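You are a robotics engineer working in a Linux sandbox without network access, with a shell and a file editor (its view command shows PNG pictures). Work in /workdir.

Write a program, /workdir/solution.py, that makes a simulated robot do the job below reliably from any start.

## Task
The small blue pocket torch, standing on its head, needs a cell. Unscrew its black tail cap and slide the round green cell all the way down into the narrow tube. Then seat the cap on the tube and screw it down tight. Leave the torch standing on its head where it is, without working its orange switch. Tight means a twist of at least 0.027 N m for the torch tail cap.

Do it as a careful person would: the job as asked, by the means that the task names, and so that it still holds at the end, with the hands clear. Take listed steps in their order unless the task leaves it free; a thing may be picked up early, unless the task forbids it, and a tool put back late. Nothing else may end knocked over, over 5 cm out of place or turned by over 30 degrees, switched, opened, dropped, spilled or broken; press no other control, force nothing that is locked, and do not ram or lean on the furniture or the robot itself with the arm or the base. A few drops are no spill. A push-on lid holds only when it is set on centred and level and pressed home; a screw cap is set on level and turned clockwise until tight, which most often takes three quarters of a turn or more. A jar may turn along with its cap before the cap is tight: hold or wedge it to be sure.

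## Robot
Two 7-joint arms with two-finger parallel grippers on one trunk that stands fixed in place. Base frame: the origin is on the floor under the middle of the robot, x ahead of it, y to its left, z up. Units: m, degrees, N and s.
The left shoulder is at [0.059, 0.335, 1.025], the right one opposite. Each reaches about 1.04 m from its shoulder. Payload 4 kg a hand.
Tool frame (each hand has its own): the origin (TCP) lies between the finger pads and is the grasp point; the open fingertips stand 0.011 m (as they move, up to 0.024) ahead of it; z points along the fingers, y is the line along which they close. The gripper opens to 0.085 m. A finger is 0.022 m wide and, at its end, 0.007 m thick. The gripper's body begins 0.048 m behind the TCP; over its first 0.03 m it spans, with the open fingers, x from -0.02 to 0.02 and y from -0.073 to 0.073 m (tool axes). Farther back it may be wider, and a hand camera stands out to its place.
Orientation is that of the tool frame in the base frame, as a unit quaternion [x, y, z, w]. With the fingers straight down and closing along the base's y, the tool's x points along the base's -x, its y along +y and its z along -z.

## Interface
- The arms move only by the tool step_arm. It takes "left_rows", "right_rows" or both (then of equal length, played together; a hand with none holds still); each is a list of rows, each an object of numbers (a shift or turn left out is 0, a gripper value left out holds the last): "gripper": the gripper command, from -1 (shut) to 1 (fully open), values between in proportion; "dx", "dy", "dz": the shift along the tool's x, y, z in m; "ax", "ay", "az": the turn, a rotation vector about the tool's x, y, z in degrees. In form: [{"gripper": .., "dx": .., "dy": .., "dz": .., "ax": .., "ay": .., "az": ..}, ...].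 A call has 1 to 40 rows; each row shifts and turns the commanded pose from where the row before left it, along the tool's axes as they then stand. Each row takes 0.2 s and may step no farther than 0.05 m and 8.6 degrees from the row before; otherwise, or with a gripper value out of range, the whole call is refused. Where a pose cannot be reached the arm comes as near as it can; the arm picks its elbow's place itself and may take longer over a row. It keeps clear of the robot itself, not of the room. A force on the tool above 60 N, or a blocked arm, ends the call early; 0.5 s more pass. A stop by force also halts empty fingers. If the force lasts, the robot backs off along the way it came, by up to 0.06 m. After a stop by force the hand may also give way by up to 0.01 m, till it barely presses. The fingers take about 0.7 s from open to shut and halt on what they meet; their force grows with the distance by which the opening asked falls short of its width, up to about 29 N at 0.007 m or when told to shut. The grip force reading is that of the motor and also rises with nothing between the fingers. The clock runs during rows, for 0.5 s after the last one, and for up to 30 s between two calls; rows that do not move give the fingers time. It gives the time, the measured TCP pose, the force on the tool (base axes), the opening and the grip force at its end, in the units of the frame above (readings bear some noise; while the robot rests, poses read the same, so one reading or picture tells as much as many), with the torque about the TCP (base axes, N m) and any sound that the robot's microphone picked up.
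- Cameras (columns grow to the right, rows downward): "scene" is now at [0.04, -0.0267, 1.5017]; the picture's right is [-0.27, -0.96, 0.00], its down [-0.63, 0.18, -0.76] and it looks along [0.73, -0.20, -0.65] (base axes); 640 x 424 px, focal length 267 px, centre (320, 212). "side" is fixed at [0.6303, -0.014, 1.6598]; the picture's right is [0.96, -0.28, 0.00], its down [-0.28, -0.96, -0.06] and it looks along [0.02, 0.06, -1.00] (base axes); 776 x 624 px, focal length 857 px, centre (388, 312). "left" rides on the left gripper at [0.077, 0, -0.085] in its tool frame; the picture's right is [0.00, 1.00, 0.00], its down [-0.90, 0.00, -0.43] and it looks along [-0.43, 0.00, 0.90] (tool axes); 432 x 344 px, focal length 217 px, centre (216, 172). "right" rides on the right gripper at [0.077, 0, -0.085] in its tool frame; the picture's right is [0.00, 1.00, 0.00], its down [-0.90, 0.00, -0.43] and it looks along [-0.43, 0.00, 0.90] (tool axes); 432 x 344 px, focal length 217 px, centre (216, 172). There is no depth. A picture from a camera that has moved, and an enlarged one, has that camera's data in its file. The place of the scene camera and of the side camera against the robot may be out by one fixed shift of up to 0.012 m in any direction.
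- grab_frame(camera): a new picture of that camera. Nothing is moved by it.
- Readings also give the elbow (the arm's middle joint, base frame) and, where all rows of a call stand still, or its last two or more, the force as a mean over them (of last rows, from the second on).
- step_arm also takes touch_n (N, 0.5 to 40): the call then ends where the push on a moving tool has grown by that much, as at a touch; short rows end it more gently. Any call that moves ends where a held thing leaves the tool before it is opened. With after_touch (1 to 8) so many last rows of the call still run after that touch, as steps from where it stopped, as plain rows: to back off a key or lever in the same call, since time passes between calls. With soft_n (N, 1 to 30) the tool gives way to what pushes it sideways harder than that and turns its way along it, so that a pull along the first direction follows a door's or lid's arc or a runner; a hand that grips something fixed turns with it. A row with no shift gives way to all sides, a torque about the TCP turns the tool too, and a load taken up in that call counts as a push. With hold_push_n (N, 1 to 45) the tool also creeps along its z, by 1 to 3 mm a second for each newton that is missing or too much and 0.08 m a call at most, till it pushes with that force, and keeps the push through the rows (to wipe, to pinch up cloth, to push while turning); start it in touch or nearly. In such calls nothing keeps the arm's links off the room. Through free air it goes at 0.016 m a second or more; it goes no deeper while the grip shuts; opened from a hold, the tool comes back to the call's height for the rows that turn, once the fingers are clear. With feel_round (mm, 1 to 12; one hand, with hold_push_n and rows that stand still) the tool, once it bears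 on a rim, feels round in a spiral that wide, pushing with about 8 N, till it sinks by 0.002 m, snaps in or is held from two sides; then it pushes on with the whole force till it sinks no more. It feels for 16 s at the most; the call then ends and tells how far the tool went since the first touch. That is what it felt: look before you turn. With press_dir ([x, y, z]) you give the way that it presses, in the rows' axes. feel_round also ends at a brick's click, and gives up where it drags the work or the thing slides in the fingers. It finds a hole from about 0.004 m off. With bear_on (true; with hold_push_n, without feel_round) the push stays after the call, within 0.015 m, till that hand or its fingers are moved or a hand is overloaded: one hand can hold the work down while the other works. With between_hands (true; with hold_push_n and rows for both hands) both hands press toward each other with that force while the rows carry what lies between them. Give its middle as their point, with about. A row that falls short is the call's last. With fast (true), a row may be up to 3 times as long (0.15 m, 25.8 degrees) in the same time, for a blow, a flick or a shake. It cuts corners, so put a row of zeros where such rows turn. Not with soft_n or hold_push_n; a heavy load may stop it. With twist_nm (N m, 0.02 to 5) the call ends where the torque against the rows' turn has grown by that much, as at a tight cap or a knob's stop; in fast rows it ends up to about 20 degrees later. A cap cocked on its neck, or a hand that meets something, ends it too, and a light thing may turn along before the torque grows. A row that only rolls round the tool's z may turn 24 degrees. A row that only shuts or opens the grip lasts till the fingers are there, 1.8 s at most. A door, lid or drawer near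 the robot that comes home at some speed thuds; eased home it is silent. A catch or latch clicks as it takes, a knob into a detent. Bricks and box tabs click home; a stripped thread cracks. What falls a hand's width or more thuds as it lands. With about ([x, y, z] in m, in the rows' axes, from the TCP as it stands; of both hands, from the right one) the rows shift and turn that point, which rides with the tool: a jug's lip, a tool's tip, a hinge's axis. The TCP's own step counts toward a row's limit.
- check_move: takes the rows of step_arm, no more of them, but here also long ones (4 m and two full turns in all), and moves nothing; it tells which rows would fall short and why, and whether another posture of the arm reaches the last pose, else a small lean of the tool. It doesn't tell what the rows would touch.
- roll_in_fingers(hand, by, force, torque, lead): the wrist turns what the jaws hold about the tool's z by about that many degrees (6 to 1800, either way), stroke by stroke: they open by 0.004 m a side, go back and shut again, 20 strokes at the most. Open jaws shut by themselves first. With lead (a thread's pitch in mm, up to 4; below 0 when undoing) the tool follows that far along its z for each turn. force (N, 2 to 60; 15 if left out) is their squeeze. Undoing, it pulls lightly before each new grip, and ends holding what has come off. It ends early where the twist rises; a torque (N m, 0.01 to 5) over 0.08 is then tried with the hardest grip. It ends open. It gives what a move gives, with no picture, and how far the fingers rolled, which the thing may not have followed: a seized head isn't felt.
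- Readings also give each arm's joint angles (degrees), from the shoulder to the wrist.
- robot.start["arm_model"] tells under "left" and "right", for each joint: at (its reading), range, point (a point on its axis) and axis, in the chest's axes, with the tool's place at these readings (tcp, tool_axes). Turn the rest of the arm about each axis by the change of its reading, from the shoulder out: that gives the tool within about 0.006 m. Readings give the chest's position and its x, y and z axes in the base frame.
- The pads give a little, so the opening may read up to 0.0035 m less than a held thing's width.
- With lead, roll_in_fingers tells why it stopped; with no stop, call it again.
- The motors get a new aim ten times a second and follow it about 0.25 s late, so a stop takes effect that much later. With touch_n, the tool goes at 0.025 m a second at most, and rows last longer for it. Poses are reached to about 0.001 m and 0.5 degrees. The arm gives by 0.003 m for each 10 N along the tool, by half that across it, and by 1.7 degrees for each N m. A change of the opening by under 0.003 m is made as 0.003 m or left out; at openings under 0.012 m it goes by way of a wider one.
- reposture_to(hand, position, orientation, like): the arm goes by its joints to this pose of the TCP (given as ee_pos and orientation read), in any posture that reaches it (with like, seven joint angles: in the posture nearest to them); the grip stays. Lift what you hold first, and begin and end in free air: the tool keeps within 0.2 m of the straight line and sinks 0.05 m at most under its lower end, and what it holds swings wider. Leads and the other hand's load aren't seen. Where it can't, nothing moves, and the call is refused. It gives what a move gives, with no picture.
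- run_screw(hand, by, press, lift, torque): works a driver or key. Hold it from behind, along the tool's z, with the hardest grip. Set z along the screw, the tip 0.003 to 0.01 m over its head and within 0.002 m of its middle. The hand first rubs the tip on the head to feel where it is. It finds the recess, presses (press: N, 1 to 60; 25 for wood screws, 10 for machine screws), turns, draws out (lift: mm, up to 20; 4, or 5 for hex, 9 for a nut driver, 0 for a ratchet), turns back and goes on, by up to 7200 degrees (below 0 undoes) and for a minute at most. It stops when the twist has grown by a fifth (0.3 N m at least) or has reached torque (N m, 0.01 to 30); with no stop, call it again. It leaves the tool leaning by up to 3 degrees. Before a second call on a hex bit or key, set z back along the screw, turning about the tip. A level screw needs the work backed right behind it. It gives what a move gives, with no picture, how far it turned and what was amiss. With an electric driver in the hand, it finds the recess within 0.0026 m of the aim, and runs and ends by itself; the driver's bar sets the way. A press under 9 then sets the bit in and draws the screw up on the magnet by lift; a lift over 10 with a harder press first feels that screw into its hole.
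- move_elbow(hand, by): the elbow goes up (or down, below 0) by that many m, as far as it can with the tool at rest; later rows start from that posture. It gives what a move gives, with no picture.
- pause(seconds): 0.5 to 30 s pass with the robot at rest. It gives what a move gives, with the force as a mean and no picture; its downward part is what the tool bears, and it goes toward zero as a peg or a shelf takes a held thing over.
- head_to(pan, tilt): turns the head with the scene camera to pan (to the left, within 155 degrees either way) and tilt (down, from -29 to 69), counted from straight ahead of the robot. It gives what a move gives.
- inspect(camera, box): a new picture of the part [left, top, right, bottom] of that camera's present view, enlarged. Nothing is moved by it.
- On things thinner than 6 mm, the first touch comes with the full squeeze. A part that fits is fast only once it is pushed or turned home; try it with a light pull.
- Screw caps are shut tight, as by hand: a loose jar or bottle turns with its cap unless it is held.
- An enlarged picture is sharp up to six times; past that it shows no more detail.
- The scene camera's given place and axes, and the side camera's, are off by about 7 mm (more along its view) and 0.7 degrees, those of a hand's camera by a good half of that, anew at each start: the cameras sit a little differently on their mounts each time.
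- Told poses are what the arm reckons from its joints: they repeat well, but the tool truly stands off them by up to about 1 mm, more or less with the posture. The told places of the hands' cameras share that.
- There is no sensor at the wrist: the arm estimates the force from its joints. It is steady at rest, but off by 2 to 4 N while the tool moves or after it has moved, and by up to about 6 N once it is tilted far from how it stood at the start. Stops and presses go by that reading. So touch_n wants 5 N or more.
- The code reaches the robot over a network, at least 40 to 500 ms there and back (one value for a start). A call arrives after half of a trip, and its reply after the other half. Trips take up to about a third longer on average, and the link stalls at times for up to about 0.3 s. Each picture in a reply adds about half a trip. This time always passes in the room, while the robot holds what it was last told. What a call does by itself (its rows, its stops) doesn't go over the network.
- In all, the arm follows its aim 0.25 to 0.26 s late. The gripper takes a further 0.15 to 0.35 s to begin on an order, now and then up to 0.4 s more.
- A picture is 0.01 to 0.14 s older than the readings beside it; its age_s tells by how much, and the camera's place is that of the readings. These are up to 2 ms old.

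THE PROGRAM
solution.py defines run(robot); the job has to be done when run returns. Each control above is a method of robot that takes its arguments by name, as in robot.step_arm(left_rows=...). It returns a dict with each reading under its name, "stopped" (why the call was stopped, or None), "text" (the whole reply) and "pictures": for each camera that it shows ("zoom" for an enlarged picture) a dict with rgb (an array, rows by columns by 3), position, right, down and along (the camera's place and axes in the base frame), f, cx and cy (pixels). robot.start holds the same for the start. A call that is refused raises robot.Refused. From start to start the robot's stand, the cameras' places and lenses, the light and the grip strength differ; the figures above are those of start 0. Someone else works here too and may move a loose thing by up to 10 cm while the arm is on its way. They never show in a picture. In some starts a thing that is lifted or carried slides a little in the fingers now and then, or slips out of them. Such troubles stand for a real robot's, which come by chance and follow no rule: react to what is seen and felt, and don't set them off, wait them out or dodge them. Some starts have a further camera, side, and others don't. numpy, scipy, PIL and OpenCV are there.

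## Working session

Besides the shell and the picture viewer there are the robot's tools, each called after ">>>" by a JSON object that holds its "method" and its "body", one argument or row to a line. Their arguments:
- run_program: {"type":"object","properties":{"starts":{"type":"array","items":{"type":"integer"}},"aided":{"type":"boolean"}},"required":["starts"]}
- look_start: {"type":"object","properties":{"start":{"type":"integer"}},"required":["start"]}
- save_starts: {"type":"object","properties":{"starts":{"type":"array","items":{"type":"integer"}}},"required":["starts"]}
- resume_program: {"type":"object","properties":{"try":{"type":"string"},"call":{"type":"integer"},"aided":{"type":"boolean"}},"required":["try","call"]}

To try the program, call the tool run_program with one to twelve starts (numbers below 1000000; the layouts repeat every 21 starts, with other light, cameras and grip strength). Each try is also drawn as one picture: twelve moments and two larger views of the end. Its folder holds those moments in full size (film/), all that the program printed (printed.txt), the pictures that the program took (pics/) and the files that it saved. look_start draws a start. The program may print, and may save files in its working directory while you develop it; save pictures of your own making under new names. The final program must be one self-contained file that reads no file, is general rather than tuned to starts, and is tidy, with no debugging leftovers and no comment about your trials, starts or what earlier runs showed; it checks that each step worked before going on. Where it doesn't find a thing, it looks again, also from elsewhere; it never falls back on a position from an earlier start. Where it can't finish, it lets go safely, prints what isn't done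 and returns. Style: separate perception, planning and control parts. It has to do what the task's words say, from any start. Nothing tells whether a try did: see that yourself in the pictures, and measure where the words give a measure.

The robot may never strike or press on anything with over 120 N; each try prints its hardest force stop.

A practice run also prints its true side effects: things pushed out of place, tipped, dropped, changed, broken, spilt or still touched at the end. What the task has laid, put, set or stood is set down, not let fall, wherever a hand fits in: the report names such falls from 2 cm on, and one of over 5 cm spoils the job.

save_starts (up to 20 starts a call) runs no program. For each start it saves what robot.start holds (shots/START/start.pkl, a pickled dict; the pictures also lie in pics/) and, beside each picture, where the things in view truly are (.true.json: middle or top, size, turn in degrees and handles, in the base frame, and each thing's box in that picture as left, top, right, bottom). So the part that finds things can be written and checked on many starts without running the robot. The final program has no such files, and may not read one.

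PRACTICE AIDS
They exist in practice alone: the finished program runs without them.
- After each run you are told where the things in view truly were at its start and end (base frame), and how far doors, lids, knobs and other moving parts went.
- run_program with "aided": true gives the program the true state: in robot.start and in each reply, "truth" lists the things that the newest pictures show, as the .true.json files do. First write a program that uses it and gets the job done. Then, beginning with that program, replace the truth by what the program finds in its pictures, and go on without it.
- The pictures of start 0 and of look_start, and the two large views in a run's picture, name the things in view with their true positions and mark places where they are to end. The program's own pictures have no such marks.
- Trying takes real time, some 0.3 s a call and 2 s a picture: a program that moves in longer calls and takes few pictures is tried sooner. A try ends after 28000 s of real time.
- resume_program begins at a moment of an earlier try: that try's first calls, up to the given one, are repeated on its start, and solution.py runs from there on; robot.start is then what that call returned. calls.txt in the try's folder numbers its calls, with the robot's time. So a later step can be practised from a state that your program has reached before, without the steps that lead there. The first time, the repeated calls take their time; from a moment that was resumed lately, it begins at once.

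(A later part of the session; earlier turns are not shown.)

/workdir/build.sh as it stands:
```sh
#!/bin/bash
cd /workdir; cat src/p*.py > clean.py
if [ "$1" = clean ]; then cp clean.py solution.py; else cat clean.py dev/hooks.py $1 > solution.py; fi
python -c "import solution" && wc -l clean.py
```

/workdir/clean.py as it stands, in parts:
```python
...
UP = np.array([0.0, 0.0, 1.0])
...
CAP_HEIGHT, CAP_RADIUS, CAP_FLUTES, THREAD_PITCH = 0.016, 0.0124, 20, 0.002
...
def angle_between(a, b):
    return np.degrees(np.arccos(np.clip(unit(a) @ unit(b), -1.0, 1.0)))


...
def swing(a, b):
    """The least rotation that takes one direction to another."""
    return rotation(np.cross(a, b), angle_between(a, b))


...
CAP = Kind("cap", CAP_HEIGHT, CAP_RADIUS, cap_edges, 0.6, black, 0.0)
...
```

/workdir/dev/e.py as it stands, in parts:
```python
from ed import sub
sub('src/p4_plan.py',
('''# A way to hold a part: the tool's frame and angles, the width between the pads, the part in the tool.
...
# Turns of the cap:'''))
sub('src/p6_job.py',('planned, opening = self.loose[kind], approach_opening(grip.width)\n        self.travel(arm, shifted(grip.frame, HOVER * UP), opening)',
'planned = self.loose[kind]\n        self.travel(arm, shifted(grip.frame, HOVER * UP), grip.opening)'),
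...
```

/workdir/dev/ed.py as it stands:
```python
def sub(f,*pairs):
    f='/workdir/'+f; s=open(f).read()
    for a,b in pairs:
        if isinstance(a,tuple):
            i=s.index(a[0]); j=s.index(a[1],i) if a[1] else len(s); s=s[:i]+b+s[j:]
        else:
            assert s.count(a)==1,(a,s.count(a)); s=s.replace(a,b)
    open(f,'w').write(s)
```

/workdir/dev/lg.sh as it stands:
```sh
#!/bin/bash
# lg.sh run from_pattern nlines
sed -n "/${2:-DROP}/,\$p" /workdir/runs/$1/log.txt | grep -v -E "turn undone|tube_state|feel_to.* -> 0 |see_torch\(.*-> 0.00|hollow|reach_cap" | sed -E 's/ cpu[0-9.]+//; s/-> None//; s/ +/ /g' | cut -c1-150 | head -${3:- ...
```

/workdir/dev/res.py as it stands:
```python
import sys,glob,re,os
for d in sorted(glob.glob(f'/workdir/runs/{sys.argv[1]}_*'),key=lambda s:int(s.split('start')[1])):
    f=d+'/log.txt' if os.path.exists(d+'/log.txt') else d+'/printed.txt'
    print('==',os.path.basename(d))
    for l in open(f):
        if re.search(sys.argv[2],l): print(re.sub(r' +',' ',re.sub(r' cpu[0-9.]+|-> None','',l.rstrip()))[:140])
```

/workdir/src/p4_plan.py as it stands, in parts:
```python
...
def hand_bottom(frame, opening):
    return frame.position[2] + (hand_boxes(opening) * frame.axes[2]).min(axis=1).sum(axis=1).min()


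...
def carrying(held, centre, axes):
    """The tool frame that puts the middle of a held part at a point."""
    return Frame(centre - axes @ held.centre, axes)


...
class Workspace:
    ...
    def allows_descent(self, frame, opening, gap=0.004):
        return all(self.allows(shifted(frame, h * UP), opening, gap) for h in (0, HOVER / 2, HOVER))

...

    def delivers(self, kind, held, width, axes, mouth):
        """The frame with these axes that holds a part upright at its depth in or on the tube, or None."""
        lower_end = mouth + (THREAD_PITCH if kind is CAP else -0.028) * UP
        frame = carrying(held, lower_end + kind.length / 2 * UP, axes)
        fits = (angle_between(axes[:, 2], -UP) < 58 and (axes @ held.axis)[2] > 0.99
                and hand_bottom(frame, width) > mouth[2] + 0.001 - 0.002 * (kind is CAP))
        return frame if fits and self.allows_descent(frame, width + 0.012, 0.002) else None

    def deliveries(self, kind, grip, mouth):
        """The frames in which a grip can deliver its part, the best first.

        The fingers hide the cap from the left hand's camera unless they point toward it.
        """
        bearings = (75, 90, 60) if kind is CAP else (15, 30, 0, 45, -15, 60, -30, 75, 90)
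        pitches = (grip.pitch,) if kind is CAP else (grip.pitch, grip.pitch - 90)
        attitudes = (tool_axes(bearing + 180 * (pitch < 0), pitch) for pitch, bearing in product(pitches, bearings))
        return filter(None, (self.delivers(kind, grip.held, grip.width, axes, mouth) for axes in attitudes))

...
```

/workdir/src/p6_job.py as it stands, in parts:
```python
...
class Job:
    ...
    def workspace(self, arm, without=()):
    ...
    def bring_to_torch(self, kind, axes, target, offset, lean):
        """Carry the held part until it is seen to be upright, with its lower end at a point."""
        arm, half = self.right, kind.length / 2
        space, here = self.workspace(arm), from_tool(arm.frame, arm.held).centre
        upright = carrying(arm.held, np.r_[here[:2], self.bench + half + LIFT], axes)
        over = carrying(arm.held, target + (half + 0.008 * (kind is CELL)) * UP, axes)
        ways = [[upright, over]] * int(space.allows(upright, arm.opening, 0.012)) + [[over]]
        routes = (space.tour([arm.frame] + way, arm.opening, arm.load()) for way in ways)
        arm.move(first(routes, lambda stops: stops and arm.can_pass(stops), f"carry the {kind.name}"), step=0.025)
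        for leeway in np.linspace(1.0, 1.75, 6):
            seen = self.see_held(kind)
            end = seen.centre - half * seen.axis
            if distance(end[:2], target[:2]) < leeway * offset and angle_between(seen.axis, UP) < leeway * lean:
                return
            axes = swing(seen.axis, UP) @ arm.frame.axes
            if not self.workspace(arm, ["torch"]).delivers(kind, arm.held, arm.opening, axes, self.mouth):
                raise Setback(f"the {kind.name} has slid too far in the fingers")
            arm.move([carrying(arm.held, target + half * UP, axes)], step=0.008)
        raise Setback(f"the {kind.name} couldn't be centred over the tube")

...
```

>>> {"method": "run_program", "body": {
  "starts": [9,11,12,13],
  "aided": true
}}

```text
start 9: the program ran to its end; ended at 271 s after 196 calls; force stops 0; side effects: none; picture: runs/028_start9/film.png
truly, at the start (base frame, m): pocket torch middle [0.73, 0.1, 0.798], turned -90.0 degrees; rechargeable cell middle [0.71, -0.05, 0.767], turned 90.0 degrees; pocket torch tube top [0.73, 0.1, 0.79], turned -90.0 degrees; torch tail cap middle [0.73, 0.1, 0.844], turned -90.0 degrees; pocket torch switch middle [0.715, 0.1, 0.802], slid to -0.0 (shut 0.0, open 0.006)
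truly, at the end (base frame, m): pocket torch middle [0.729, 0.1, 0.798], turned -89.0 degrees; rechargeable cell middle [0.73, 0.099, 0.815], turned -133.0 degrees; pocket torch tube top [0.729, 0.1, 0.79], turned -89.0 degrees; torch tail cap middle [0.729, 0.1, 0.844], turned -74.0 degrees; pocket torch switch middle [0.714, 0.099, 0.802], slid to -0.0 (shut 0.0, open 0.006); stylus middle [0.87, -0.301, 0.764], turned 75.0 degrees; torch reflector middle [0.961, -0.157, 0.777], turned -58.0 degrees; treble knob middle [0.899, 0.152, 0.771], turned to 50.0 degrees (shut -135.0, open 135.0); cell tester middle [0.96, 0.455, 0.776], turned -90.0 degrees; bass knob middle [0.904, 0.133, 0.771], turned to -0.0 degrees (shut -135.0, open 135.0); black lamp wire middle [0.989, -0.137, 0.782]; sponge middle [0.72, 0.7, 0.776]; red clip jaw middle [0.98, -0.079, 0.767], turned to -0.0 degrees (shut 0.0, open 14.0); yellow lamp wire middle [0.995, -0.147, 0.779]; red clip middle [0.979, -0.079, 0.764], turned 164.0 degrees; red lamp wire middle [0.998, -0.15, 0.781]
truly, parts that move: pocket torch switch slides from 0 (shut) to 6 (open) mm: -0 at the start, -0 to -0 on the way, -0 at the end; bass knob turns from -135 (shut) to 135 (open) degrees: -0 at the start, -0 to -0 on the way, -0 at the end; volume knob turns from 0 (shut) to 270 (open) degrees: 70 at the start, 70 to 70 on the way, 70 at the end; treble knob turns from -135 (shut) to 135 (open) degrees: 50 at the start, 50 to 50 on the way, 50 at the end; red clip jaw turns from 0 (shut) to 14 (open) degrees: -0 at the start, -0 to -0 on the way, -0 at the end; small black clip jaw turns from 0 (shut) to 14 (open) degrees: -0 at the start, -0 to -0 on the way, -0 at the end
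1 setbacks; The cell is in and the cap is tight.

start 11: the program ran to its end; ended at 280 s after 221 calls; force stops 0; side effects: none; picture: runs/028_start11/film.png
truly, at the start (base frame, m): pocket torch middle [0.73, 0.05, 0.798], turned -90.0 degrees; rechargeable cell middle [0.71, -0.1, 0.767], turned 90.0 degrees; pocket torch tube top [0.73, 0.05, 0.79], turned -90.0 degrees; torch tail cap middle [0.73, 0.05, 0.844], turned -90.0 degrees; pocket torch switch middle [0.715, 0.05, 0.802], slid to -0.0 (shut 0.0, open 0.006)
truly, at the end (base frame, m): pocket torch middle [0.73, 0.051, 0.798], turned -95.0 degrees; rechargeable cell middle [0.73, 0.051, 0.815], turned 146.0 degrees; pocket torch tube top [0.73, 0.051, 0.79], turned -95.0 degrees; torch tail cap middle [0.73, 0.051, 0.844], turned -82.0 degrees; pocket torch switch middle [0.715, 0.052, 0.802], slid to -0.0 (shut 0.0, open 0.006); stylus middle [0.87, -0.351, 0.764], turned 75.0 degrees; cell tester sliding contact middle [0.94, 0.445, 0.79], slid to 0.0 (shut 0.0, open 0.012); torch reflector middle [0.961, -0.207, 0.777], turned -58.0 degrees; treble knob middle [0.899, 0.102, 0.771], turned to 50.0 degrees (shut -135.0, open 135.0); cell tester middle [0.96, 0.405, 0.776], turned -90.0 degrees; bass knob middle [0.904, 0.083, 0.771], turned to -0.0 degrees (shut -135.0, open 135.0); black lamp wire middle [0.989, -0.187, 0.782]; sponge middle [0.72, 0.65, 0.776]; red clip jaw middle [0.98, -0.129, 0.767], turned to -0.0 degrees (shut 0.0, open 14.0); yellow lamp wire middle [0.995, -0.197, 0.779]; red clip middle [0.979, -0.129, 0.764], turned 164.0 degrees
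truly, parts that move: pocket torch switch slides from 0 (shut) to 6 (open) mm: -0 at the start, -0 to -0 on the way, -0 at the end; volume knob turns from 0 (shut) to 270 (open) degrees: 70 at the start, 70 to 70 on the way, 70 at the end; bass knob turns from -135 (shut) to 135 (open) degrees: -0 at the start, -0 to -0 on the way, -0 at the end; treble knob turns from -135 (shut) to 135 (open) degrees: 50 at the start, 50 to 50 on the way, 50 at the end; red clip jaw turns from 0 (shut) to 14 (open) degrees: -0 at the start, -0 to -0 on the way, -0 at the end; cell tester sliding contact slides from 0 (shut) to 12 (open) mm: 0 at the start, 0 to 0 on the way, 0 at the end; small black clip jaw turns from 0 (shut) to 14 (open) degrees: -0 at the start, -0 to -0 on the way, -0 at the end
2 setbacks; The cell is in and the cap is tight.

start 12: the program ran to its end; ended at 218 s after 190 calls; force stops 0; side effects: none; picture: runs/028_start12/film.png
truly, at the start (base frame, m): pocket torch middle [0.73, 0.1, 0.798], turned -90.0 degrees; rechargeable cell middle [0.71, -0.05, 0.767], turned 90.0 degrees; pocket torch tube top [0.73, 0.1, 0.79], turned -90.0 degrees; torch tail cap middle [0.73, 0.1, 0.844], turned -90.0 degrees; pocket torch switch middle [0.715, 0.1, 0.802], slid to -0.0 (shut 0.0, open 0.006)
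truly, at the end (base frame, m): pocket torch middle [0.73, 0.099, 0.798], turned -86.0 degrees; rechargeable cell middle [0.73, 0.1, 0.815], turned 166.0 degrees; pocket torch tube top [0.73, 0.099, 0.79], turned -86.0 degrees; torch tail cap middle [0.73, 0.099, 0.844], turned -73.0 degrees; pocket torch switch middle [0.715, 0.098, 0.802], slid to -0.0 (shut 0.0, open 0.006); stylus middle [0.87, -0.301, 0.764], turned 75.0 degrees; torch reflector middle [0.961, -0.157, 0.777], turned -58.0 degrees; cell tester sliding contact middle [0.94, 0.495, 0.79], slid to 0.0 (shut 0.0, open 0.012); treble knob middle [0.899, 0.152, 0.771], turned to 50.0 degrees (shut -135.0, open 135.0); cell tester middle [0.96, 0.455, 0.776], turned -90.0 degrees; bass knob middle [0.904, 0.133, 0.771], turned to -0.0 degrees (shut -135.0, open 135.0); black lamp wire middle [0.989, -0.137, 0.782]; sponge middle [0.72, 0.7, 0.776]; red clip jaw middle [0.98, -0.079, 0.767], turned to -0.0 degrees (shut 0.0, open 14.0); yellow lamp wire middle [0.995, -0.147, 0.779]; volume knob middle [0.908, 0.114, 0.771], turned to 70.0 degrees (shut 0.0, open 270.0)
truly, parts that move: pocket torch switch slides from 0 (shut) to 6 (open) mm: -0 at the start, -0 to -0 on the way, -0 at the end; treble knob turns from -135 (shut) to 135 (open) degrees: 50 at the start, 50 to 50 on the way, 50 at the end; bass knob turns from -135 (shut) to 135 (open) degrees: -0 at the start, -0 to -0 on the way, -0 at the end; volume knob turns from 0 (shut) to 270 (open) degrees: 70 at the start, 70 to 70 on the way, 70 at the end; red clip jaw turns from 0 (shut) to 14 (open) degrees: -0 at the start, -0 to -0 on the way, -0 at the end; cell tester sliding contact slides from 0 (shut) to 12 (open) mm: 0 at the start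, 0 to 0 on the way, 0 at the end; small black clip jaw turns from 0 (shut) to 14 (open) degrees: -0 at the start, -0 to -0 on the way, -0 at the end
2 setbacks; The cell is in and the cap is tight.

start 13: the program ran to its end; ended at 208 s after 193 calls; force stops 0; side effects: none; picture: runs/028_start13/film.png
truly, at the start (base frame, m): pocket torch middle [0.68, 0.1, 0.798], turned -90.0 degrees; rechargeable cell middle [0.66, -0.05, 0.767], turned 90.0 degrees; pocket torch tube top [0.68, 0.1, 0.79], turned -90.0 degrees; torch tail cap middle [0.68, 0.1, 0.844], turned -90.0 degrees; pocket torch switch middle [0.665, 0.1, 0.802], slid to -0.0 (shut 0.0, open 0.006); stylus middle [0.82, -0.301, 0.764], turned 75.0 degrees
truly, at the end (base frame, m): pocket torch middle [0.68, 0.1, 0.798], turned -90.0 degrees; rechargeable cell middle [0.68, 0.1, 0.815], turned 178.0 degrees; pocket torch tube top [0.68, 0.1, 0.79], turned -90.0 degrees; torch tail cap middle [0.68, 0.1, 0.844], turned -75.0 degrees; pocket torch switch middle [0.665, 0.1, 0.802], slid to -0.0 (shut 0.0, open 0.006); stylus middle [0.82, -0.301, 0.764], turned 75.0 degrees; torch reflector middle [0.911, -0.157, 0.777], turned -58.0 degrees; cell tester sliding contact middle [0.89, 0.495, 0.79], slid to 0.0 (shut 0.0, open 0.012); treble knob middle [0.849, 0.152, 0.771], turned to 50.0 degrees (shut -135.0, open 135.0); cell tester middle [0.91, 0.455, 0.776], turned -90.0 degrees; bass knob middle [0.854, 0.133, 0.771], turned to -0.0 degrees (shut -135.0, open 135.0); black lamp wire middle [0.939, -0.137, 0.782]; sponge middle [0.67, 0.7, 0.776]; red clip jaw middle [0.93, -0.079, 0.767], turned to -0.0 degrees (shut 0.0, open 14.0); yellow lamp wire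 middle [0.945, -0.147, 0.779]; red clip middle [0.929, -0.079, 0.764], turned 164.0 degrees
truly, parts that move: pocket torch switch slides from 0 (shut) to 6 (open) mm: -0 at the start, -0 to -0 on the way, -0 at the end; bass knob turns from -135 (shut) to 135 (open) degrees: -0 at the start, -0 to -0 on the way, -0 at the end; volume knob turns from 0 (shut) to 270 (open) degrees: 70 at the start, 70 to 70 on the way, 70 at the end; treble knob turns from -135 (shut) to 135 (open) degrees: 50 at the start, 50 to 50 on the way, 50 at the end; red clip jaw turns from 0 (shut) to 14 (open) degrees: -0 at the start, -0 to -0 on the way, -0 at the end; cell tester sliding contact slides from 0 (shut) to 12 (open) mm: 0 at the start, 0 to 0 on the way, 0 at the end; small black clip jaw turns from 0 (shut) to 14 (open) degrees: -0 at the start, -0 to -0 on the way, -0 at the end
1 setbacks; The cell is in and the cap is tight.
```

```bash
cd /workdir; python dev/res.py 028 'register\(right|see_held|lean|see_cap|Setback|stopped'
```

```text
== 028_start9
Setback: the cell wasn't where it had been.
 140.4 see_held(cell) -> [732.2 97. 866.9] ax(y-48 t0.1) q0.38 off [ 1.9 -3.3 30.8] T [731. 97. 866.] y-75.0 t90 v26
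 143.6 see_held(cell) -> [729.9 100.4 865.5] ax(y-11 t0.1) q0.36 off [-0.4 0.2 29.4] T [729. 101. 865.] y-75.0 t90 v28
 167.2 see_held(cap) -> [723.9 75.9 856.3] ax(y80 t0.1) q0.64 off [ -6.4 -24.3 20.2] T [723. 75. 856.] y-74.0 t0 v33
 lean [ 0.4 -0.8 0. ] [ 0.4 -0.8 3.5] q0.62 v34
 174.9 see_cap() -> [730.3 100.3 845.9] ax(y79 t1.4) q0.81 off [0. 0. 9.8] T [730. 100. 846.] y-74.0 t0 v36
 251.1 see_cap() -> [730.2 100.4 844.1] ax(y1 t1.3) q0.75 off [-0.1 0.1 8. ] T [730. 100. 844.] y-74.0 t0 v63
== 028_start11
 101.0 see_held(cell) -> [729.4 49.6 873.6] ax(y172 t0.1) q0.52 off [-0.5 -0.5 37.6] T [729. 49. 873.] y75.0 t90 v20
Setback: the cell has slid too far in the fingers.
 133.3 see_held(cell) -> [730.4 49.1 873.3] ax(y-23 t0.1) q0.55 off [ 0.5 -1. 37.2] T [730. 49. 872.] y-71.0 t90 v25
Setback: the cell has slid too far in the fingers.
 166.1 see_held(cell) -> [730.9 50. 872.7] ax(y-105 t0.3) q0.58 off [ 1. -0. 36.6] T [731. 50. 872.] y-11.0 t91 v30
 169.1 see_held(cell) -> [730. 50.2 865.6] ax(y175 t0.7) q0.51 off [ 0.1 0.1 29.5] T [730. 50. 865.] y-41.0 t91 v32
 190.8 see_held(cap) -> [723.6 24.5 856.4] ax(y-108 t0.1) q0.68 off [ -6.4 -25.5 20.3] T [723. 25. 857.] y-76.0 t0 v37
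 lean [0.3 0.1 0. ] [0.3 0.1 3.5] q0.71 v38
 197.8 see_cap() -> [730.1 49.9 845.9] ax(y67 t1.0) q0.80 off [ 0.1 -0.1 9.8] T [730. 50. 846.] y-76.0 t0 v40
 269.9 see_cap() -> [729.6 51.2 844.1] ax(y-53 t2.9) q0.59 off [-0.4 1.2 8. ] T [730. 51. 844.] y-82.0 t0 v71
== 028_start12
 94.3 see_held(cell) -> [729.3 99.9 871.8] ax(y-26 t0.3) q0.59 off [-0.5 -0.5 36.2] T [729. 100. 872.] y-84.0 t90 v20
Setback: the cell has slid too far in the fingers.
 stopped: stopped in row 20 (right hand): the held thing left the tool; the commanded pose is now the measured one
Setback: the cell slipped out of the fingers.
 120.6 see_held(cell) -> [730.6 101. 871.1] ax(y-117 t0.3) q0.54 off [ 0.8 0.7 35.6] T [731. 100. 871.] y93.0 t91 v26
 123.0 see_held(cell) -> [729.9 100.3 864.7] ax(y120 t0.3) q0.45 off [ 0.1 -0.1 29.2] T [730. 100. 865.] y93.0 t90 v28
 142.1 see_held(cap) -> [723.4 76.2 855.7] ax(y60 t0.7) q0.67 off [ -6.4 -24.1 20.2] T [723. 76. 856.] y-74.0 t0 v33
 lean [ 0.4 -0.3 0. ] [ 0.4 -0.3 3.5] q0.75 v34
 148.2 see_cap() -> [730.1 99.7 845. ] ax(y99 t3.3) q0.77 off [ 0.3 -0.7 9.5] T [730. 99. 846.] y-74.0 t0 v36
 209.2 see_cap() -> [729.7 100.6 844.1] ax(y-10 t0.6) q0.80 off [-0.1 0.3 8.6] T [730. 99. 844.] y-74.0 t0 v63
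== 028_start13
 87.9 see_held(cell) -> [678.6 99.6 871.7] ax(y105 t0.3) q0.57 off [-1.4 -0.5 36.1] T [679. 100. 871.] y-80.0 t90 v21
Setback: the cell has slid too far in the fingers.
 116.2 see_held(cell) -> [681. 99.5 871.9] ax(y-17 t0.2) q0.59 off [ 1. -0.6 36.3] T [681. 99. 871.] y-75.0 t90 v26
 118.4 see_held(cell) -> [680.2 99.8 863.6] ax(y-18 t0.2) q0.51 off [ 0.1 -0.3 28.1] T [680. 100. 864.] y-78.0 t90 v28
 137.1 see_held(cap) -> [673.2 74.9 856.3] ax(y63 t0.8) q0.66 off [ -6.9 -25.2 20.8] T [673. 75. 857.] y-75.0 t0 v33
 lean [-0.3 -0.1 0. ] [-0.3 -0.1 3.5] q0.77 v34
 142.6 see_cap() -> [680.3 99.6 845. ] ax(y115 t2.9) q0.78 off [ 0.2 -0.5 9.5] T [680. 100. 846.] y-75.0 t0 v36
 199.1 see_cap() -> [680.2 100.2 843.6] ax(y82 t1.9) q0.80 off [0.1 0.1 8.1] T [680. 100. 844.] y-75.0 t0 v63
```

```bash
cd /workdir/dev; python - <<'E'
from ed import sub
sub('src/p4_plan.py',
(("    def delivers","    def deliveries"),'''    def delivers(self, kind, held, width, axes, mouth, short=0.0):
        """The frame with these axes that holds a part upright at its depth in or on the tube, or None."""
        lower_end = mouth + (short + (THREAD_PITCH if kind is CAP else -0.028)) * UP
        frame = carrying(held, lower_end + kind.length / 2 * UP, axes)
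        fits = (angle_between(axes[:, 2], -UP) < 60 and (axes @ held.axis)[2] > 0.99
                and hand_bottom(frame, width) > mouth[2] + 0.001)
        return frame if fits and self.allows_descent(frame, width + 0.012, 0.002) else None

'''))
sub('src/p6_job.py',
("""            axes = swing(seen.axis, UP) @ arm.frame.axes
            if not self.workspace(arm, ["torch"]).delivers(kind, arm.held, arm.opening, axes, self.mouth):
""","""            axes, space = swing(seen.axis, UP) @ arm.frame.axes, self.workspace(arm, ["torch"])
            if not space.delivers(kind, arm.held, arm.opening, axes, self.mouth, short=0.2 * kind.length):
"""))
E
cd ..; ./build.sh; grep -h "register" runs/028_start9/log.txt | cut -c1-170 | sed -E 's/ +/ /g; s/ax\(y0 t0.0\)//; s/-> v[0-9]+//'; dev/lg.sh 028_start12 "slid too far" 22; grep -h "turn undone" runs/028_start11/log.txt | cut -c1-120
```

```text
1594 clean.py
 35.2 register(v14 [730.3 100.3 844.1] )  q0.98 d[0. 1. 0.] off[0. 1. 0.] v14 cpu0.0
 90.6 register(v16 [730.3 100.3 836.1] )  q0.56 d[-0.3 0.1 -0.4] off[-0.3 0.1 -0.4] v16 cpu0.0
 90.6 register(v17 [730.3 100.3 836.1] )  q0.52 d[ 0. 0. -0.] off[-0.3 0.1 -0.4] v17 cpu0.0
 98.0 register(v19 [730.3 100.3 836.1] )  q0.52 d[ 0. 0. -0.] off[-0.2 0.1 -0.4] v19 cpu0.0
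 140.4 register(v25 [730.3 100.3 836.1] )  q0.31 d[-0.2 -0.7 -0.7] off[-0.2 0.3 -0.7] v25 cpu0.0
 140.4 register(v26 [730.3 100.3 836.1] )  q0.54 d[-0. -0. 0.] off[-0.3 0.1 -0.3] v26 cpu0.0
 143.6 register(v27 [730.3 100.3 836.1] )  q0.41 d[-0.2 0.3 -0.2] off[-0.4 0.6 -0.9] v27 cpu0.0
 143.6 register(v28 [730.3 100.3 836.1] )  q0.54 d[ 0. 0. -0.] off[-0.2 0.1 -0.4] v28 cpu0.0
 152.4 register(v29 [730.3 100.3 836.1] )  q0.60 d[ 0. 0. -0.1] off[-0.2 0.2 -0.4] v29 cpu0.0
 152.4 register(v30 [730.3 100.3 836.1] )  q0.60 d[-0. 0. -0.] off[-0.2 0.2 -0.4] v30 cpu0.0
 167.2 register(v32 [730.3 100.3 836.1] )  q0.84 d[-0.2 0.2 0. ] off[-0.5 0.9 -0.9] v32 cpu0.0
 167.2 register(v33 [730.3 100.3 836.1] )  q0.59 d[-0.1 -0.1 0.1] off[-0.3 0.1 -0.4] v33 cpu0.0
 177.3 register(v37 [730.3 100.3 846.1] )  q0.92 d[-0.2 0.2 0. ] off[-0.7 1.1 -0.9] v37 cpu0.0
Setback: the cell has slid too far in the fingers.
 stopped: stopped in row 20 (right hand): the held thing left the tool; the commanded pose is now the measured one
 102.0 put_down(right F[626.1 10.6 782.7] [90. 90. 55.]) -> EXC v20
Setback: the cell slipped out of the fingers.
 102.0 register(v21 [729.8 100.3 835.5] ax(y0 t0.0)) -> v21 q0.52 d[ 0. 0. -0.1] off[ 0.3 0.2 -0.3] v21
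 104.7 view_from(right [626.2 40.6 759.5] 0.3 0) el 1.09 1.38 R[13, 89, -27, 35, 36] v21
 104.7 study(right cell [621.3 37. 766.5]) -> True [621.7 40.9 766.5] ax(y-95 t90.0) T [622. 42. 767.] y85.0 t36 v23
 104.7 search(cell) v23
 108.0 study(right cell [621.7 40.9 766.5]) -> True [622.2 41.1 766.5] ax(y-95 t90.0) T [622. 42. 767.] y85.0 t36 v24
 113.2 pick_up(right cell G(y85 p55 w0.014 c0.66)) el 1.09 1.15 R[-50, 84, -18, 26, 101] v24
 120.6 register(v25 [729.8 100.3 835.5] ax(y0 t0.0)) -> v25 q0.44 d[0.1 0.3 0.3] off[-0.9 -0.2 -0.6] v25
 120.6 register(v26 [729.8 100.3 835.5] ax(y0 t0.0)) -> v26 q0.55 d[-0.1 -0.1 0.1] off[ 0.2 0.2 -0.2] v26
 120.6 see_held(cell) -> [730.6 101. 871.1] ax(y-117 t0.3) q0.54 off [ 0.8 0.7 35.6] T [731. 100. 871.] y93.0 t91 v26
 123.0 register(v27 [729.8 100.3 835.5] ax(y0 t0.0)) -> v27 q0.38 d[-0.1 -0.1 -0.2] off[-1. -0.3 -0.8] v27
 123.0 register(v28 [729.8 100.3 835.5] ax(y0 t0.0)) -> v28 q0.50 d[ 0.1 0.1 -0.1] off[ 0.3 0.2 -0.3] v28
 123.0 see_held(cell) -> [729.9 100.3 864.7] ax(y120 t0.3) q0.45 off [ 0.1 -0.1 29.2] T [730. 100. 865.] y93.0 t90 v28
 123.0 bring_to_torch(cell [..] [729.8 100.3 839.5] 0.0006 2) el 1.09 1.28 R[14, 64, 5, 32, 153] v28
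 129.3 register(v29 [729.8 100.3 835.5] ax(y0 t0.0)) -> v29 q0.61 d[-0. 0. -0.] off[ 0.3 0.3 -0.3] v29
 129.3 register(v30 [729.8 100.3 835.5] ax(y0 t0.0)) -> v30 q0.62 d[-0. -0. 0.] off[ 0.3 0.2 -0.3] v30
 134.5 study(right cap [718.5 28.7 767.5]) -> True [717.7 29.8 767.5] ax(y0 t0.0) T [718. 30. 768.] y-75.0 t0 v31
 140.2 pick_up(right cap G(y75 p30 w0.0248 c0.15)) el 1.09 1.22 R[9, 56, -43, 52, 81] v31
 142.1 register(v32 [729.8 100.3 835.5] ax(y0 t0.0)) -> v32 q0.87 d[0.6 0.2 0. ] off[-0.4 -0.1 -0.8] v32
 237.4   turn undone 60 ph -2.9/0.08 area 13.5 w 0.0252 tq 0.02 0.12 T -89.0 cap -15.0 v43
 239.3   turn undone 51 ph 6.9/0.02 area 12.3 w 0.0252 tq 0.14 0.16 T -89.0 cap -24.0 v45
 241.1   turn undone 41 ph -3.5/0.03 area 12.4 w 0.0252 tq 0.34 0.03 T -89.0 cap -34.0 v47
 242.9   turn undone 32 ph 5.4/0.10 area 12.1 w 0.0252 tq 0.2 0.09 T -89.0 cap -43.0 v49
 244.7   turn undone 22 ph -4.0/0.04 area 13.3 w 0.0252 tq 0.29 0.07 T -89.0 cap -53.0 v51
 246.5   turn undone 13 ph 5.0/0.09 area 12.3 w 0.0252 tq 0.19 0.02 T -89.0 cap -62.0 v53
 248.3   turn undone 4 ph -5.9/0.05 area 11.9 w 0.0252 tq 0.15 -0.06 T -89.0 cap -72.0 v55
 250.1   turn undone -6 ph 6.9/0.07 area 12.4 w 0.0252 tq -0.04 -0.18 T -89.0 cap -76.0 v57
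 251.9   turn undone -15 ph 0.8/0.04 area 13.5 w 0.0249 tq 0.13 -0.16 T -89.0 cap -76.0 v59
 258.5   turn undone -15 ph -7.7/0.14 area 12.9 w 0.0249 tq 0.17 0.11 T -89.0 cap -76.0 v61
 260.3   turn undone -24 ph -8.3/0.12 area 12.7 w 0.0249 tq 0.17 -0.23 T -90.0 cap -77.0 v63
 262.2   turn undone -34 ph 3.7/0.07 area 14.0 w 0.0252 tq 0.4 -0.16 T -93.0 cap -80.0 v65
 264.1   turn undone -43 ph 5.7/0.09 area 14.3 w 0.0249 tq 0.14 0.0 T -93.0 cap -80.0 v67
 266.1   turn undone -52 ph 2.4/0.09 area 17.7 w 0.0249 tq 0.3 -0.06 T -95.0 cap -83.0 v69
```

>>> {"method": "run_program", "body": {
  "starts": [14,15,16,17,18,19,20,21],
  "aided": true
}}

```text
start 14: the program ran to its end; ended at 225 s after 165 calls; force stops 0; side effects: none; picture: runs/029_start14/film.png
truly, at the start (base frame, m): pocket torch middle [0.73, 0.05, 0.798], turned -90.0 degrees; rechargeable cell middle [0.71, -0.1, 0.767], turned 90.0 degrees; pocket torch tube top [0.73, 0.05, 0.79], turned -90.0 degrees; torch tail cap middle [0.73, 0.05, 0.844], turned -90.0 degrees; pocket torch switch middle [0.715, 0.05, 0.802], slid to -0.0 (shut 0.0, open 0.006)
truly, at the end (base frame, m): pocket torch middle [0.731, 0.05, 0.798], turned -77.0 degrees; rechargeable cell middle [0.73, 0.051, 0.815], turned 124.0 degrees; pocket torch tube top [0.731, 0.05, 0.79], turned -77.0 degrees; torch tail cap middle [0.731, 0.05, 0.844], turned -71.0 degrees; pocket torch switch middle [0.716, 0.046, 0.802], slid to -0.0 (shut 0.0, open 0.006); stylus middle [0.87, -0.351, 0.764], turned 75.0 degrees; torch reflector middle [0.961, -0.207, 0.777], turned -58.0 degrees; cell tester sliding contact middle [0.94, 0.445, 0.79], slid to 0.0 (shut 0.0, open 0.012); treble knob middle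 [0.899, 0.102, 0.771], turned to 50.0 degrees (shut -135.0, open 135.0); cell tester middle [0.96, 0.405, 0.776], turned -90.0 degrees; bass knob middle [0.904, 0.083, 0.771], turned to -0.0 degrees (shut -135.0, open 135.0); black lamp wire middle [0.989, -0.187, 0.782]; red clip jaw middle [0.98, -0.129, 0.767], turned to -0.0 degrees (shut 0.0, open 14.0); sponge middle [0.72, 0.65, 0.776]; yellow lamp wire middle [0.995, -0.197, 0.779]; red lamp wire middle [0.998, -0.2, 0.781]
truly, parts that move: pocket torch switch slides from 0 (shut) to 6 (open) mm: -0 at the start, -0 to -0 on the way, -0 at the end; treble knob turns from -135 (shut) to 135 (open) degrees: 50 at the start, 50 to 50 on the way, 50 at the end; bass knob turns from -135 (shut) to 135 (open) degrees: -0 at the start, -0 to -0 on the way, -0 at the end; volume knob turns from 0 (shut) to 270 (open) degrees: 70 at the start, 70 to 70 on the way, 70 at the end; red clip jaw turns from 0 (shut) to 14 (open) degrees: -0 at the start, -0 to -0 on the way, -0 at the end; small black clip jaw turns from 0 (shut) to 14 (open) degrees: -0 at the start, -0 to -0 on the way, -0 at the end; cell tester sliding contact slides from 0 (shut) to 12 (open) mm: 0 at the start, 0 to 0 on the way, 0 at the end
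0 setbacks; The cell is in and the cap is tight.

start 15: the program ran to its end; ended at 179 s after 166 calls; force stops 0; side effects: none; picture: runs/029_start15/film.png
truly, at the start (base frame, m): pocket torch middle [0.73, 0.05, 0.798], turned -90.0 degrees; rechargeable cell middle [0.71, -0.1, 0.767], turned 90.0 degrees; pocket torch tube top [0.73, 0.05, 0.79], turned -90.0 degrees; torch tail cap middle [0.73, 0.05, 0.844], turned -90.0 degrees; pocket torch switch middle [0.715, 0.05, 0.802], slid to -0.0 (shut 0.0, open 0.006)
truly, at the end (base frame, m): pocket torch middle [0.73, 0.05, 0.798], turned -88.0 degrees; rechargeable cell middle [0.731, 0.05, 0.815], turned 125.0 degrees; pocket torch tube top [0.73, 0.05, 0.79], turned -88.0 degrees; torch tail cap middle [0.73, 0.05, 0.844], turned -73.0 degrees; pocket torch switch middle [0.715, 0.049, 0.802], slid to -0.0 (shut 0.0, open 0.006); stylus middle [0.87, -0.351, 0.764], turned 75.0 degrees; torch reflector middle [0.961, -0.207, 0.777], turned -58.0 degrees; treble knob middle [0.899, 0.102, 0.771], turned to 50.0 degrees (shut -135.0, open 135.0); cell tester middle [0.96, 0.405, 0.776], turned -90.0 degrees; bass knob middle [0.904, 0.083, 0.771], turned to -0.0 degrees (shut -135.0, open 135.0); black lamp wire middle [0.989, -0.187, 0.782]; sponge middle [0.72, 0.65, 0.776]; red clip jaw middle [0.98, -0.129, 0.767], turned to -0.0 degrees (shut 0.0, open 14.0); yellow lamp wire middle [0.995, -0.197, 0.779]; volume knob middle [0.908, 0.064, 0.771], turned to 70.0 degrees (shut 0.0, open 270.0); red clip middle [0.979, -0.129, 0.764], turned 164.0 degrees
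truly, parts that move: pocket torch switch slides from 0 (shut) to 6 (open) mm: -0 at the start, -0 to -0 on the way, -0 at the end; bass knob turns from -135 (shut) to 135 (open) degrees: -0 at the start, -0 to -0 on the way, -0 at the end; volume knob turns from 0 (shut) to 270 (open) degrees: 70 at the start, 70 to 70 on the way, 70 at the end; treble knob turns from -135 (shut) to 135 (open) degrees: 50 at the start, 50 to 50 on the way, 50 at the end; red clip jaw turns from 0 (shut) to 14 (open) degrees: -0 at the start, -0 to -0 on the way, -0 at the end; small black clip jaw turns from 0 (shut) to 14 (open) degrees: -0 at the start, -0 to -0 on the way, -0 at the end
0 setbacks; The cell is in and the cap is tight.

start 16: the program ran to its end; ended at 285 s after 188 calls; force stops 0; side effects: none; picture: runs/029_start16/film.png
truly, at the start (base frame, m): pocket torch middle [0.73, 0.05, 0.798], turned -90.0 degrees; rechargeable cell middle [0.71, -0.1, 0.767], turned 90.0 degrees; pocket torch tube top [0.73, 0.05, 0.79], turned -90.0 degrees; torch tail cap middle [0.73, 0.05, 0.844], turned -90.0 degrees; pocket torch switch middle [0.715, 0.05, 0.802], slid to -0.0 (shut 0.0, open 0.006)
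truly, at the end (base frame, m): pocket torch middle [0.73, 0.05, 0.798], turned -88.0 degrees; rechargeable cell middle [0.731, 0.051, 0.815], turned 40.0 degrees; pocket torch tube top [0.73, 0.05, 0.79], turned -88.0 degrees; torch tail cap middle [0.73, 0.05, 0.844], turned -73.0 degrees; pocket torch switch middle [0.715, 0.05, 0.802], slid to -0.0 (shut 0.0, open 0.006); stylus middle [0.87, -0.351, 0.764], turned 75.0 degrees; cell tester sliding contact middle [0.94, 0.445, 0.79], slid to 0.0 (shut 0.0, open 0.012); torch reflector middle [0.961, -0.207, 0.777], turned -58.0 degrees; treble knob middle [0.899, 0.102, 0.771], turned to 50.0 degrees (shut -135.0, open 135.0); cell tester middle [0.96, 0.405, 0.776], turned -90.0 degrees; bass knob middle [0.904, 0.083, 0.771], turned to -0.0 degrees (shut -135.0, open 135.0); black lamp wire middle [0.989, -0.187, 0.782]; sponge middle [0.72, 0.65, 0.776]; red clip jaw middle [0.98, -0.129, 0.767], turned to -0.0 degrees (shut 0.0, open 14.0); yellow lamp wire middle [0.995, -0.197, 0.779]; red clip middle [0.979, -0.129, 0.764], turned 164.0 degrees
truly, parts that move: pocket torch switch slides from 0 (shut) to 6 (open) mm: -0 at the start, -0 to -0 on the way, -0 at the end; bass knob turns from -135 (shut) to 135 (open) degrees: -0 at the start, -0 to -0 on the way, -0 at the end; treble knob turns from -135 (shut) to 135 (open) degrees: 50 at the start, 50 to 50 on the way, 50 at the end; volume knob turns from 0 (shut) to 270 (open) degrees: 70 at the start, 70 to 70 on the way, 70 at the end; red clip jaw turns from 0 (shut) to 14 (open) degrees: -0 at the start, -0 to -0 on the way, -0 at the end; cell tester sliding contact slides from 0 (shut) to 12 (open) mm: 0 at the start, 0 to 0 on the way, 0 at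 the end; small black clip jaw turns from 0 (shut) to 14 (open) degrees: -0 at the start, -0 to -0 on the way, -0 at the end
1 setbacks; The cell is in and the cap is tight.

start 17: the program ran to its end; ended at 189 s after 166 calls; force stops 0; side effects: none; picture: runs/029_start17/film.png
truly, at the start (base frame, m): pocket torch middle [0.73, 0.05, 0.798], turned -90.0 degrees; rechargeable cell middle [0.71, -0.1, 0.767], turned 90.0 degrees; pocket torch tube top [0.73, 0.05, 0.79], turned -90.0 degrees; torch tail cap middle [0.73, 0.05, 0.844], turned -90.0 degrees; pocket torch switch middle [0.715, 0.05, 0.802], slid to -0.0 (shut 0.0, open 0.006)
truly, at the end (base frame, m): pocket torch middle [0.73, 0.05, 0.798], turned -89.0 degrees; rechargeable cell middle [0.731, 0.049, 0.815], turned -145.0 degrees; pocket torch tube top [0.73, 0.05, 0.79], turned -89.0 degrees; torch tail cap middle [0.73, 0.05, 0.844], turned -75.0 degrees; pocket torch switch middle [0.715, 0.049, 0.802], slid to -0.0 (shut 0.0, open 0.006); stylus middle [0.87, -0.351, 0.764], turned 75.0 degrees; torch reflector middle [0.961, -0.207, 0.777], turned -58.0 degrees; cell tester sliding contact middle [0.94, 0.445, 0.79], slid to 0.0 (shut 0.0, open 0.012); treble knob middle [0.899, 0.102, 0.771], turned to 50.0 degrees (shut -135.0, open 135.0); cell tester middle [0.96, 0.405, 0.776], turned -90.0 degrees; bass knob middle [0.904, 0.083, 0.771], turned to -0.0 degrees (shut -135.0, open 135.0); black lamp wire middle [0.989, -0.187, 0.782]; sponge middle [0.72, 0.65, 0.776]; red clip jaw middle [0.98, -0.129, 0.767], turned to -0.0 degrees (shut 0.0, open 14.0); yellow lamp wire middle [0.995, -0.197, 0.779]; red clip middle [0.979, -0.129, 0.764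], turned 164.0 degrees
truly, parts that move: pocket torch switch slides from 0 (shut) to 6 (open) mm: -0 at the start, -0 to -0 on the way, -0 at the end; bass knob turns from -135 (shut) to 135 (open) degrees: -0 at the start, -0 to -0 on the way, -0 at the end; treble knob turns from -135 (shut) to 135 (open) degrees: 50 at the start, 50 to 50 on the way, 50 at the end; volume knob turns from 0 (shut) to 270 (open) degrees: 70 at the start, 70 to 70 on the way, 70 at the end; red clip jaw turns from 0 (shut) to 14 (open) degrees: -0 at the start, -0 to -0 on the way, -0 at the end; cell tester sliding contact slides from 0 (shut) to 12 (open) mm: 0 at the start, 0 to 0 on the way, 0 at the end; small black clip jaw turns from 0 (shut) to 14 (open) degrees: -0 at the start, -0 to -0 on the way, -0 at the end
0 setbacks; The cell is in and the cap is tight.

start 18: the program ran to its end; ended at 241 s after 174 calls; force stops 0; side effects: none; picture: runs/029_start18/film.png
truly, at the start (base frame, m): pocket torch middle [0.73, 0.05, 0.798], turned -90.0 degrees; rechargeable cell middle [0.71, -0.1, 0.767], turned 90.0 degrees; pocket torch tube top [0.73, 0.05, 0.79], turned -90.0 degrees; torch tail cap middle [0.73, 0.05, 0.844], turned -90.0 degrees; pocket torch switch middle [0.715, 0.05, 0.802], slid to -0.0 (shut 0.0, open 0.006)
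truly, at the end (base frame, m): pocket torch middle [0.73, 0.05, 0.798], turned -89.0 degrees; rechargeable cell middle [0.731, 0.05, 0.815], turned 161.0 degrees; pocket torch tube top [0.73, 0.05, 0.79], turned -89.0 degrees; torch tail cap middle [0.73, 0.05, 0.844], turned -75.0 degrees; pocket torch switch middle [0.715, 0.05, 0.802], slid to -0.0 (shut 0.0, open 0.006); stylus middle [0.87, -0.351, 0.764], turned 75.0 degrees; torch reflector middle [0.961, -0.207, 0.777], turned -58.0 degrees; cell tester sliding contact middle [0.94, 0.445, 0.79], slid to 0.0 (shut 0.0, open 0.012); treble knob middle [0.899, 0.102, 0.771], turned to 50.0 degrees (shut -135.0, open 135.0); cell tester middle [0.96, 0.405, 0.776], turned -90.0 degrees; bass knob middle [0.904, 0.083, 0.771], turned to -0.0 degrees (shut -135.0, open 135.0); black lamp wire middle [0.989, -0.187, 0.782]; sponge middle [0.72, 0.65, 0.776]; red clip jaw middle [0.98, -0.129, 0.767], turned to -0.0 degrees (shut 0.0, open 14.0); yellow lamp wire middle [0.995, -0.197, 0.779]; red clip middle [0.979, -0.129, 0.764], turned 164.0 degrees
truly, parts that move: pocket torch switch slides from 0 (shut) to 6 (open) mm: -0 at the start, -0 to -0 on the way, -0 at the end; bass knob turns from -135 (shut) to 135 (open) degrees: -0 at the start, -0 to -0 on the way, -0 at the end; volume knob turns from 0 (shut) to 270 (open) degrees: 70 at the start, 70 to 70 on the way, 70 at the end; treble knob turns from -135 (shut) to 135 (open) degrees: 50 at the start, 50 to 50 on the way, 50 at the end; red clip jaw turns from 0 (shut) to 14 (open) degrees: -0 at the start, -0 to -0 on the way, -0 at the end; cell tester sliding contact slides from 0 (shut) to 12 (open) mm: 0 at the start, 0 to 0 on the way, 0 at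 the end; small black clip jaw turns from 0 (shut) to 14 (open) degrees: -0 at the start, -0 to -0 on the way, -0 at the end
0 setbacks; The cell is in and the cap is tight.

start 19: the program ran to its end; ended at 213 s after 187 calls; force stops 0; side effects: none; picture: runs/029_start19/film.png
truly, at the start (base frame, m): pocket torch middle [0.73, 0.05, 0.798], turned -90.0 degrees; rechargeable cell middle [0.71, -0.1, 0.767], turned 90.0 degrees; pocket torch tube top [0.73, 0.05, 0.79], turned -90.0 degrees; torch tail cap middle [0.73, 0.05, 0.844], turned -90.0 degrees
truly, at the end (base frame, m): pocket torch middle [0.729, 0.05, 0.798], turned -89.0 degrees; rechargeable cell middle [0.729, 0.049, 0.815], turned -172.0 degrees; pocket torch tube top [0.729, 0.05, 0.79], turned -89.0 degrees; torch tail cap middle [0.729, 0.05, 0.844], turned -58.0 degrees; pocket torch switch middle [0.714, 0.049, 0.802], slid to -0.0 (shut 0.0, open 0.006); stylus middle [0.87, -0.351, 0.764], turned 75.0 degrees; torch reflector middle [0.961, -0.207, 0.777], turned -58.0 degrees; cell tester sliding contact middle [0.94, 0.445, 0.79], slid to 0.0 (shut 0.0, open 0.012); treble knob middle [0.899, 0.102, 0.771], turned to 50.0 degrees (shut -135.0, open 135.0); cell tester middle [0.96, 0.405, 0.776], turned -90.0 degrees; bass knob middle [0.904, 0.083, 0.771], turned to -0.0 degrees (shut -135.0, open 135.0); black lamp wire middle [0.989, -0.187, 0.782]; sponge middle [0.72, 0.65, 0.776]; red clip jaw middle [0.98, -0.129, 0.767], turned to -0.0 degrees (shut 0.0, open 14.0); yellow lamp wire middle [0.995, -0.197, 0.779]; red lamp wire middle [0.998, -0.2, 0.781]
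truly, parts that move: pocket torch switch slides from 0 (shut) to 6 (open) mm: -0 at the start, -0 to -0 on the way, -0 at the end; bass knob turns from -135 (shut) to 135 (open) degrees: -0 at the start, -0 to -0 on the way, -0 at the end; volume knob turns from 0 (shut) to 270 (open) degrees: 70 at the start, 70 to 70 on the way, 70 at the end; treble knob turns from -135 (shut) to 135 (open) degrees: 50 at the start, 50 to 50 on the way, 50 at the end; red clip jaw turns from 0 (shut) to 14 (open) degrees: -0 at the start, -0 to -0 on the way, -0 at the end; cell tester sliding contact slides from 0 (shut) to 12 (open) mm: 0 at the start, 0 to 0 on the way, 0 at the end; small black clip jaw turns from 0 (shut) to 14 (open) degrees: -0 at the start, -0 to -0 on the way, -0 at the end
1 setbacks; The cell is in and the cap is tight.

start 20: the program ran to its end; ended at 210 s after 194 calls; force stops 0; side effects: none; picture: runs/029_start20/film.png
truly, at the start (base frame, m): pocket torch middle [0.73, 0.05, 0.798], turned -90.0 degrees; rechargeable cell middle [0.71, -0.1, 0.767], turned 90.0 degrees; pocket torch tube top [0.73, 0.05, 0.79], turned -90.0 degrees; torch tail cap middle [0.73, 0.05, 0.844], turned -90.0 degrees; pocket torch switch middle [0.715, 0.05, 0.802], slid to -0.0 (shut 0.0, open 0.006)
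truly, at the end (base frame, m): pocket torch middle [0.73, 0.05, 0.798], turned -88.0 degrees; rechargeable cell middle [0.729, 0.051, 0.815], turned 166.0 degrees; pocket torch tube top [0.73, 0.05, 0.79], turned -88.0 degrees; torch tail cap middle [0.73, 0.05, 0.844], turned -76.0 degrees; pocket torch switch middle [0.715, 0.05, 0.802], slid to -0.0 (shut 0.0, open 0.006); stylus middle [0.87, -0.35, 0.764], turned 75.0 degrees; torch reflector middle [0.961, -0.207, 0.777], turned -58.0 degrees; cell tester sliding contact middle [0.94, 0.445, 0.79], slid to 0.0 (shut 0.0, open 0.012); treble knob middle [0.899, 0.102, 0.771], turned to 50.0 degrees (shut -135.0, open 135.0); cell tester middle [0.96, 0.405, 0.776], turned -90.0 degrees; bass knob middle [0.904, 0.083, 0.771], turned to -0.0 degrees (shut -135.0, open 135.0); black lamp wire middle [0.989, -0.187, 0.782]; sponge middle [0.72, 0.65, 0.776]; red clip jaw middle [0.98, -0.128, 0.767], turned to -0.0 degrees (shut 0.0, open 14.0); yellow lamp wire middle [0.995, -0.197, 0.779]; red clip middle [0.979, -0.129, 0.764], turned 164.0 degrees
truly, parts that move: pocket torch switch slides from 0 (shut) to 6 (open) mm: -0 at the start, -0 to -0 on the way, -0 at the end; volume knob turns from 0 (shut) to 270 (open) degrees: 70 at the start, 70 to 70 on the way, 70 at the end; bass knob turns from -135 (shut) to 135 (open) degrees: -0 at the start, -0 to -0 on the way, -0 at the end; treble knob turns from -135 (shut) to 135 (open) degrees: 50 at the start, 50 to 50 on the way, 50 at the end; red clip jaw turns from 0 (shut) to 14 (open) degrees: -0 at the start, -0 to -0 on the way, -0 at the end; small black clip jaw turns from 0 (shut) to 14 (open) degrees: -0 at the start, -0 to -0 on the way, -0 at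 the end; cell tester sliding contact slides from 0 (shut) to 12 (open) mm: 0 at the start, 0 to 0 on the way, 0 at the end
1 setbacks; The cell is in and the cap is tight.

start 21: the program ran to its end; ended at 217 s after 169 calls; force stops 0; side effects: none; picture: runs/029_start21/film.png
truly, at the start (base frame, m): pocket torch middle [0.73, 0.1, 0.798], turned -90.0 degrees; rechargeable cell middle [0.71, -0.05, 0.767], turned 90.0 degrees; pocket torch tube top [0.73, 0.1, 0.79], turned -90.0 degrees; torch tail cap middle [0.73, 0.1, 0.844], turned -90.0 degrees; pocket torch switch middle [0.715, 0.1, 0.802], slid to -0.0 (shut 0.0, open 0.006)
truly, at the end (base frame, m): pocket torch middle [0.73, 0.099, 0.798], turned -88.0 degrees; rechargeable cell middle [0.73, 0.099, 0.815], turned -136.0 degrees; pocket torch tube top [0.73, 0.099, 0.79], turned -88.0 degrees; torch tail cap middle [0.73, 0.099, 0.844], turned -76.0 degrees; pocket torch switch middle [0.715, 0.099, 0.802], slid to -0.0 (shut 0.0, open 0.006); stylus middle [0.87, -0.301, 0.764], turned 75.0 degrees; torch reflector middle [0.961, -0.157, 0.777], turned -58.0 degrees; cell tester sliding contact middle [0.94, 0.495, 0.79], slid to 0.0 (shut 0.0, open 0.012); treble knob middle [0.899, 0.152, 0.771], turned to 50.0 degrees (shut -135.0, open 135.0); cell tester middle [0.96, 0.455, 0.776], turned -90.0 degrees; bass knob middle [0.904, 0.133, 0.771], turned to -0.0 degrees (shut -135.0, open 135.0); black lamp wire middle [0.989, -0.137, 0.782]; red clip jaw middle [0.98, -0.079, 0.767], turned to -0.0 degrees (shut 0.0, open 14.0); sponge middle [0.72, 0.7, 0.776]; yellow lamp wire middle [0.995, -0.147, 0.779]; red clip middle [0.979, -0.079, 0.764],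 turned 164.0 degrees
truly, parts that move: pocket torch switch slides from 0 (shut) to 6 (open) mm: -0 at the start, -0 to -0 on the way, -0 at the end; bass knob turns from -135 (shut) to 135 (open) degrees: -0 at the start, -0 to -0 on the way, -0 at the end; volume knob turns from 0 (shut) to 270 (open) degrees: 70 at the start, 70 to 70 on the way, 70 at the end; treble knob turns from -135 (shut) to 135 (open) degrees: 50 at the start, 50 to 50 on the way, 50 at the end; red clip jaw turns from 0 (shut) to 14 (open) degrees: -0 at the start, -0 to -0 on the way, -0 at the end; small black clip jaw turns from 0 (shut) to 14 (open) degrees: -0 at the start, -0 to -0 on the way, -0 at the end; cell tester sliding contact slides from 0 (shut) to 12 (open) mm: 0 at the start, 0 to 0 on the way, 0 at the end
0 setbacks; The cell is in and the cap is tight.
```

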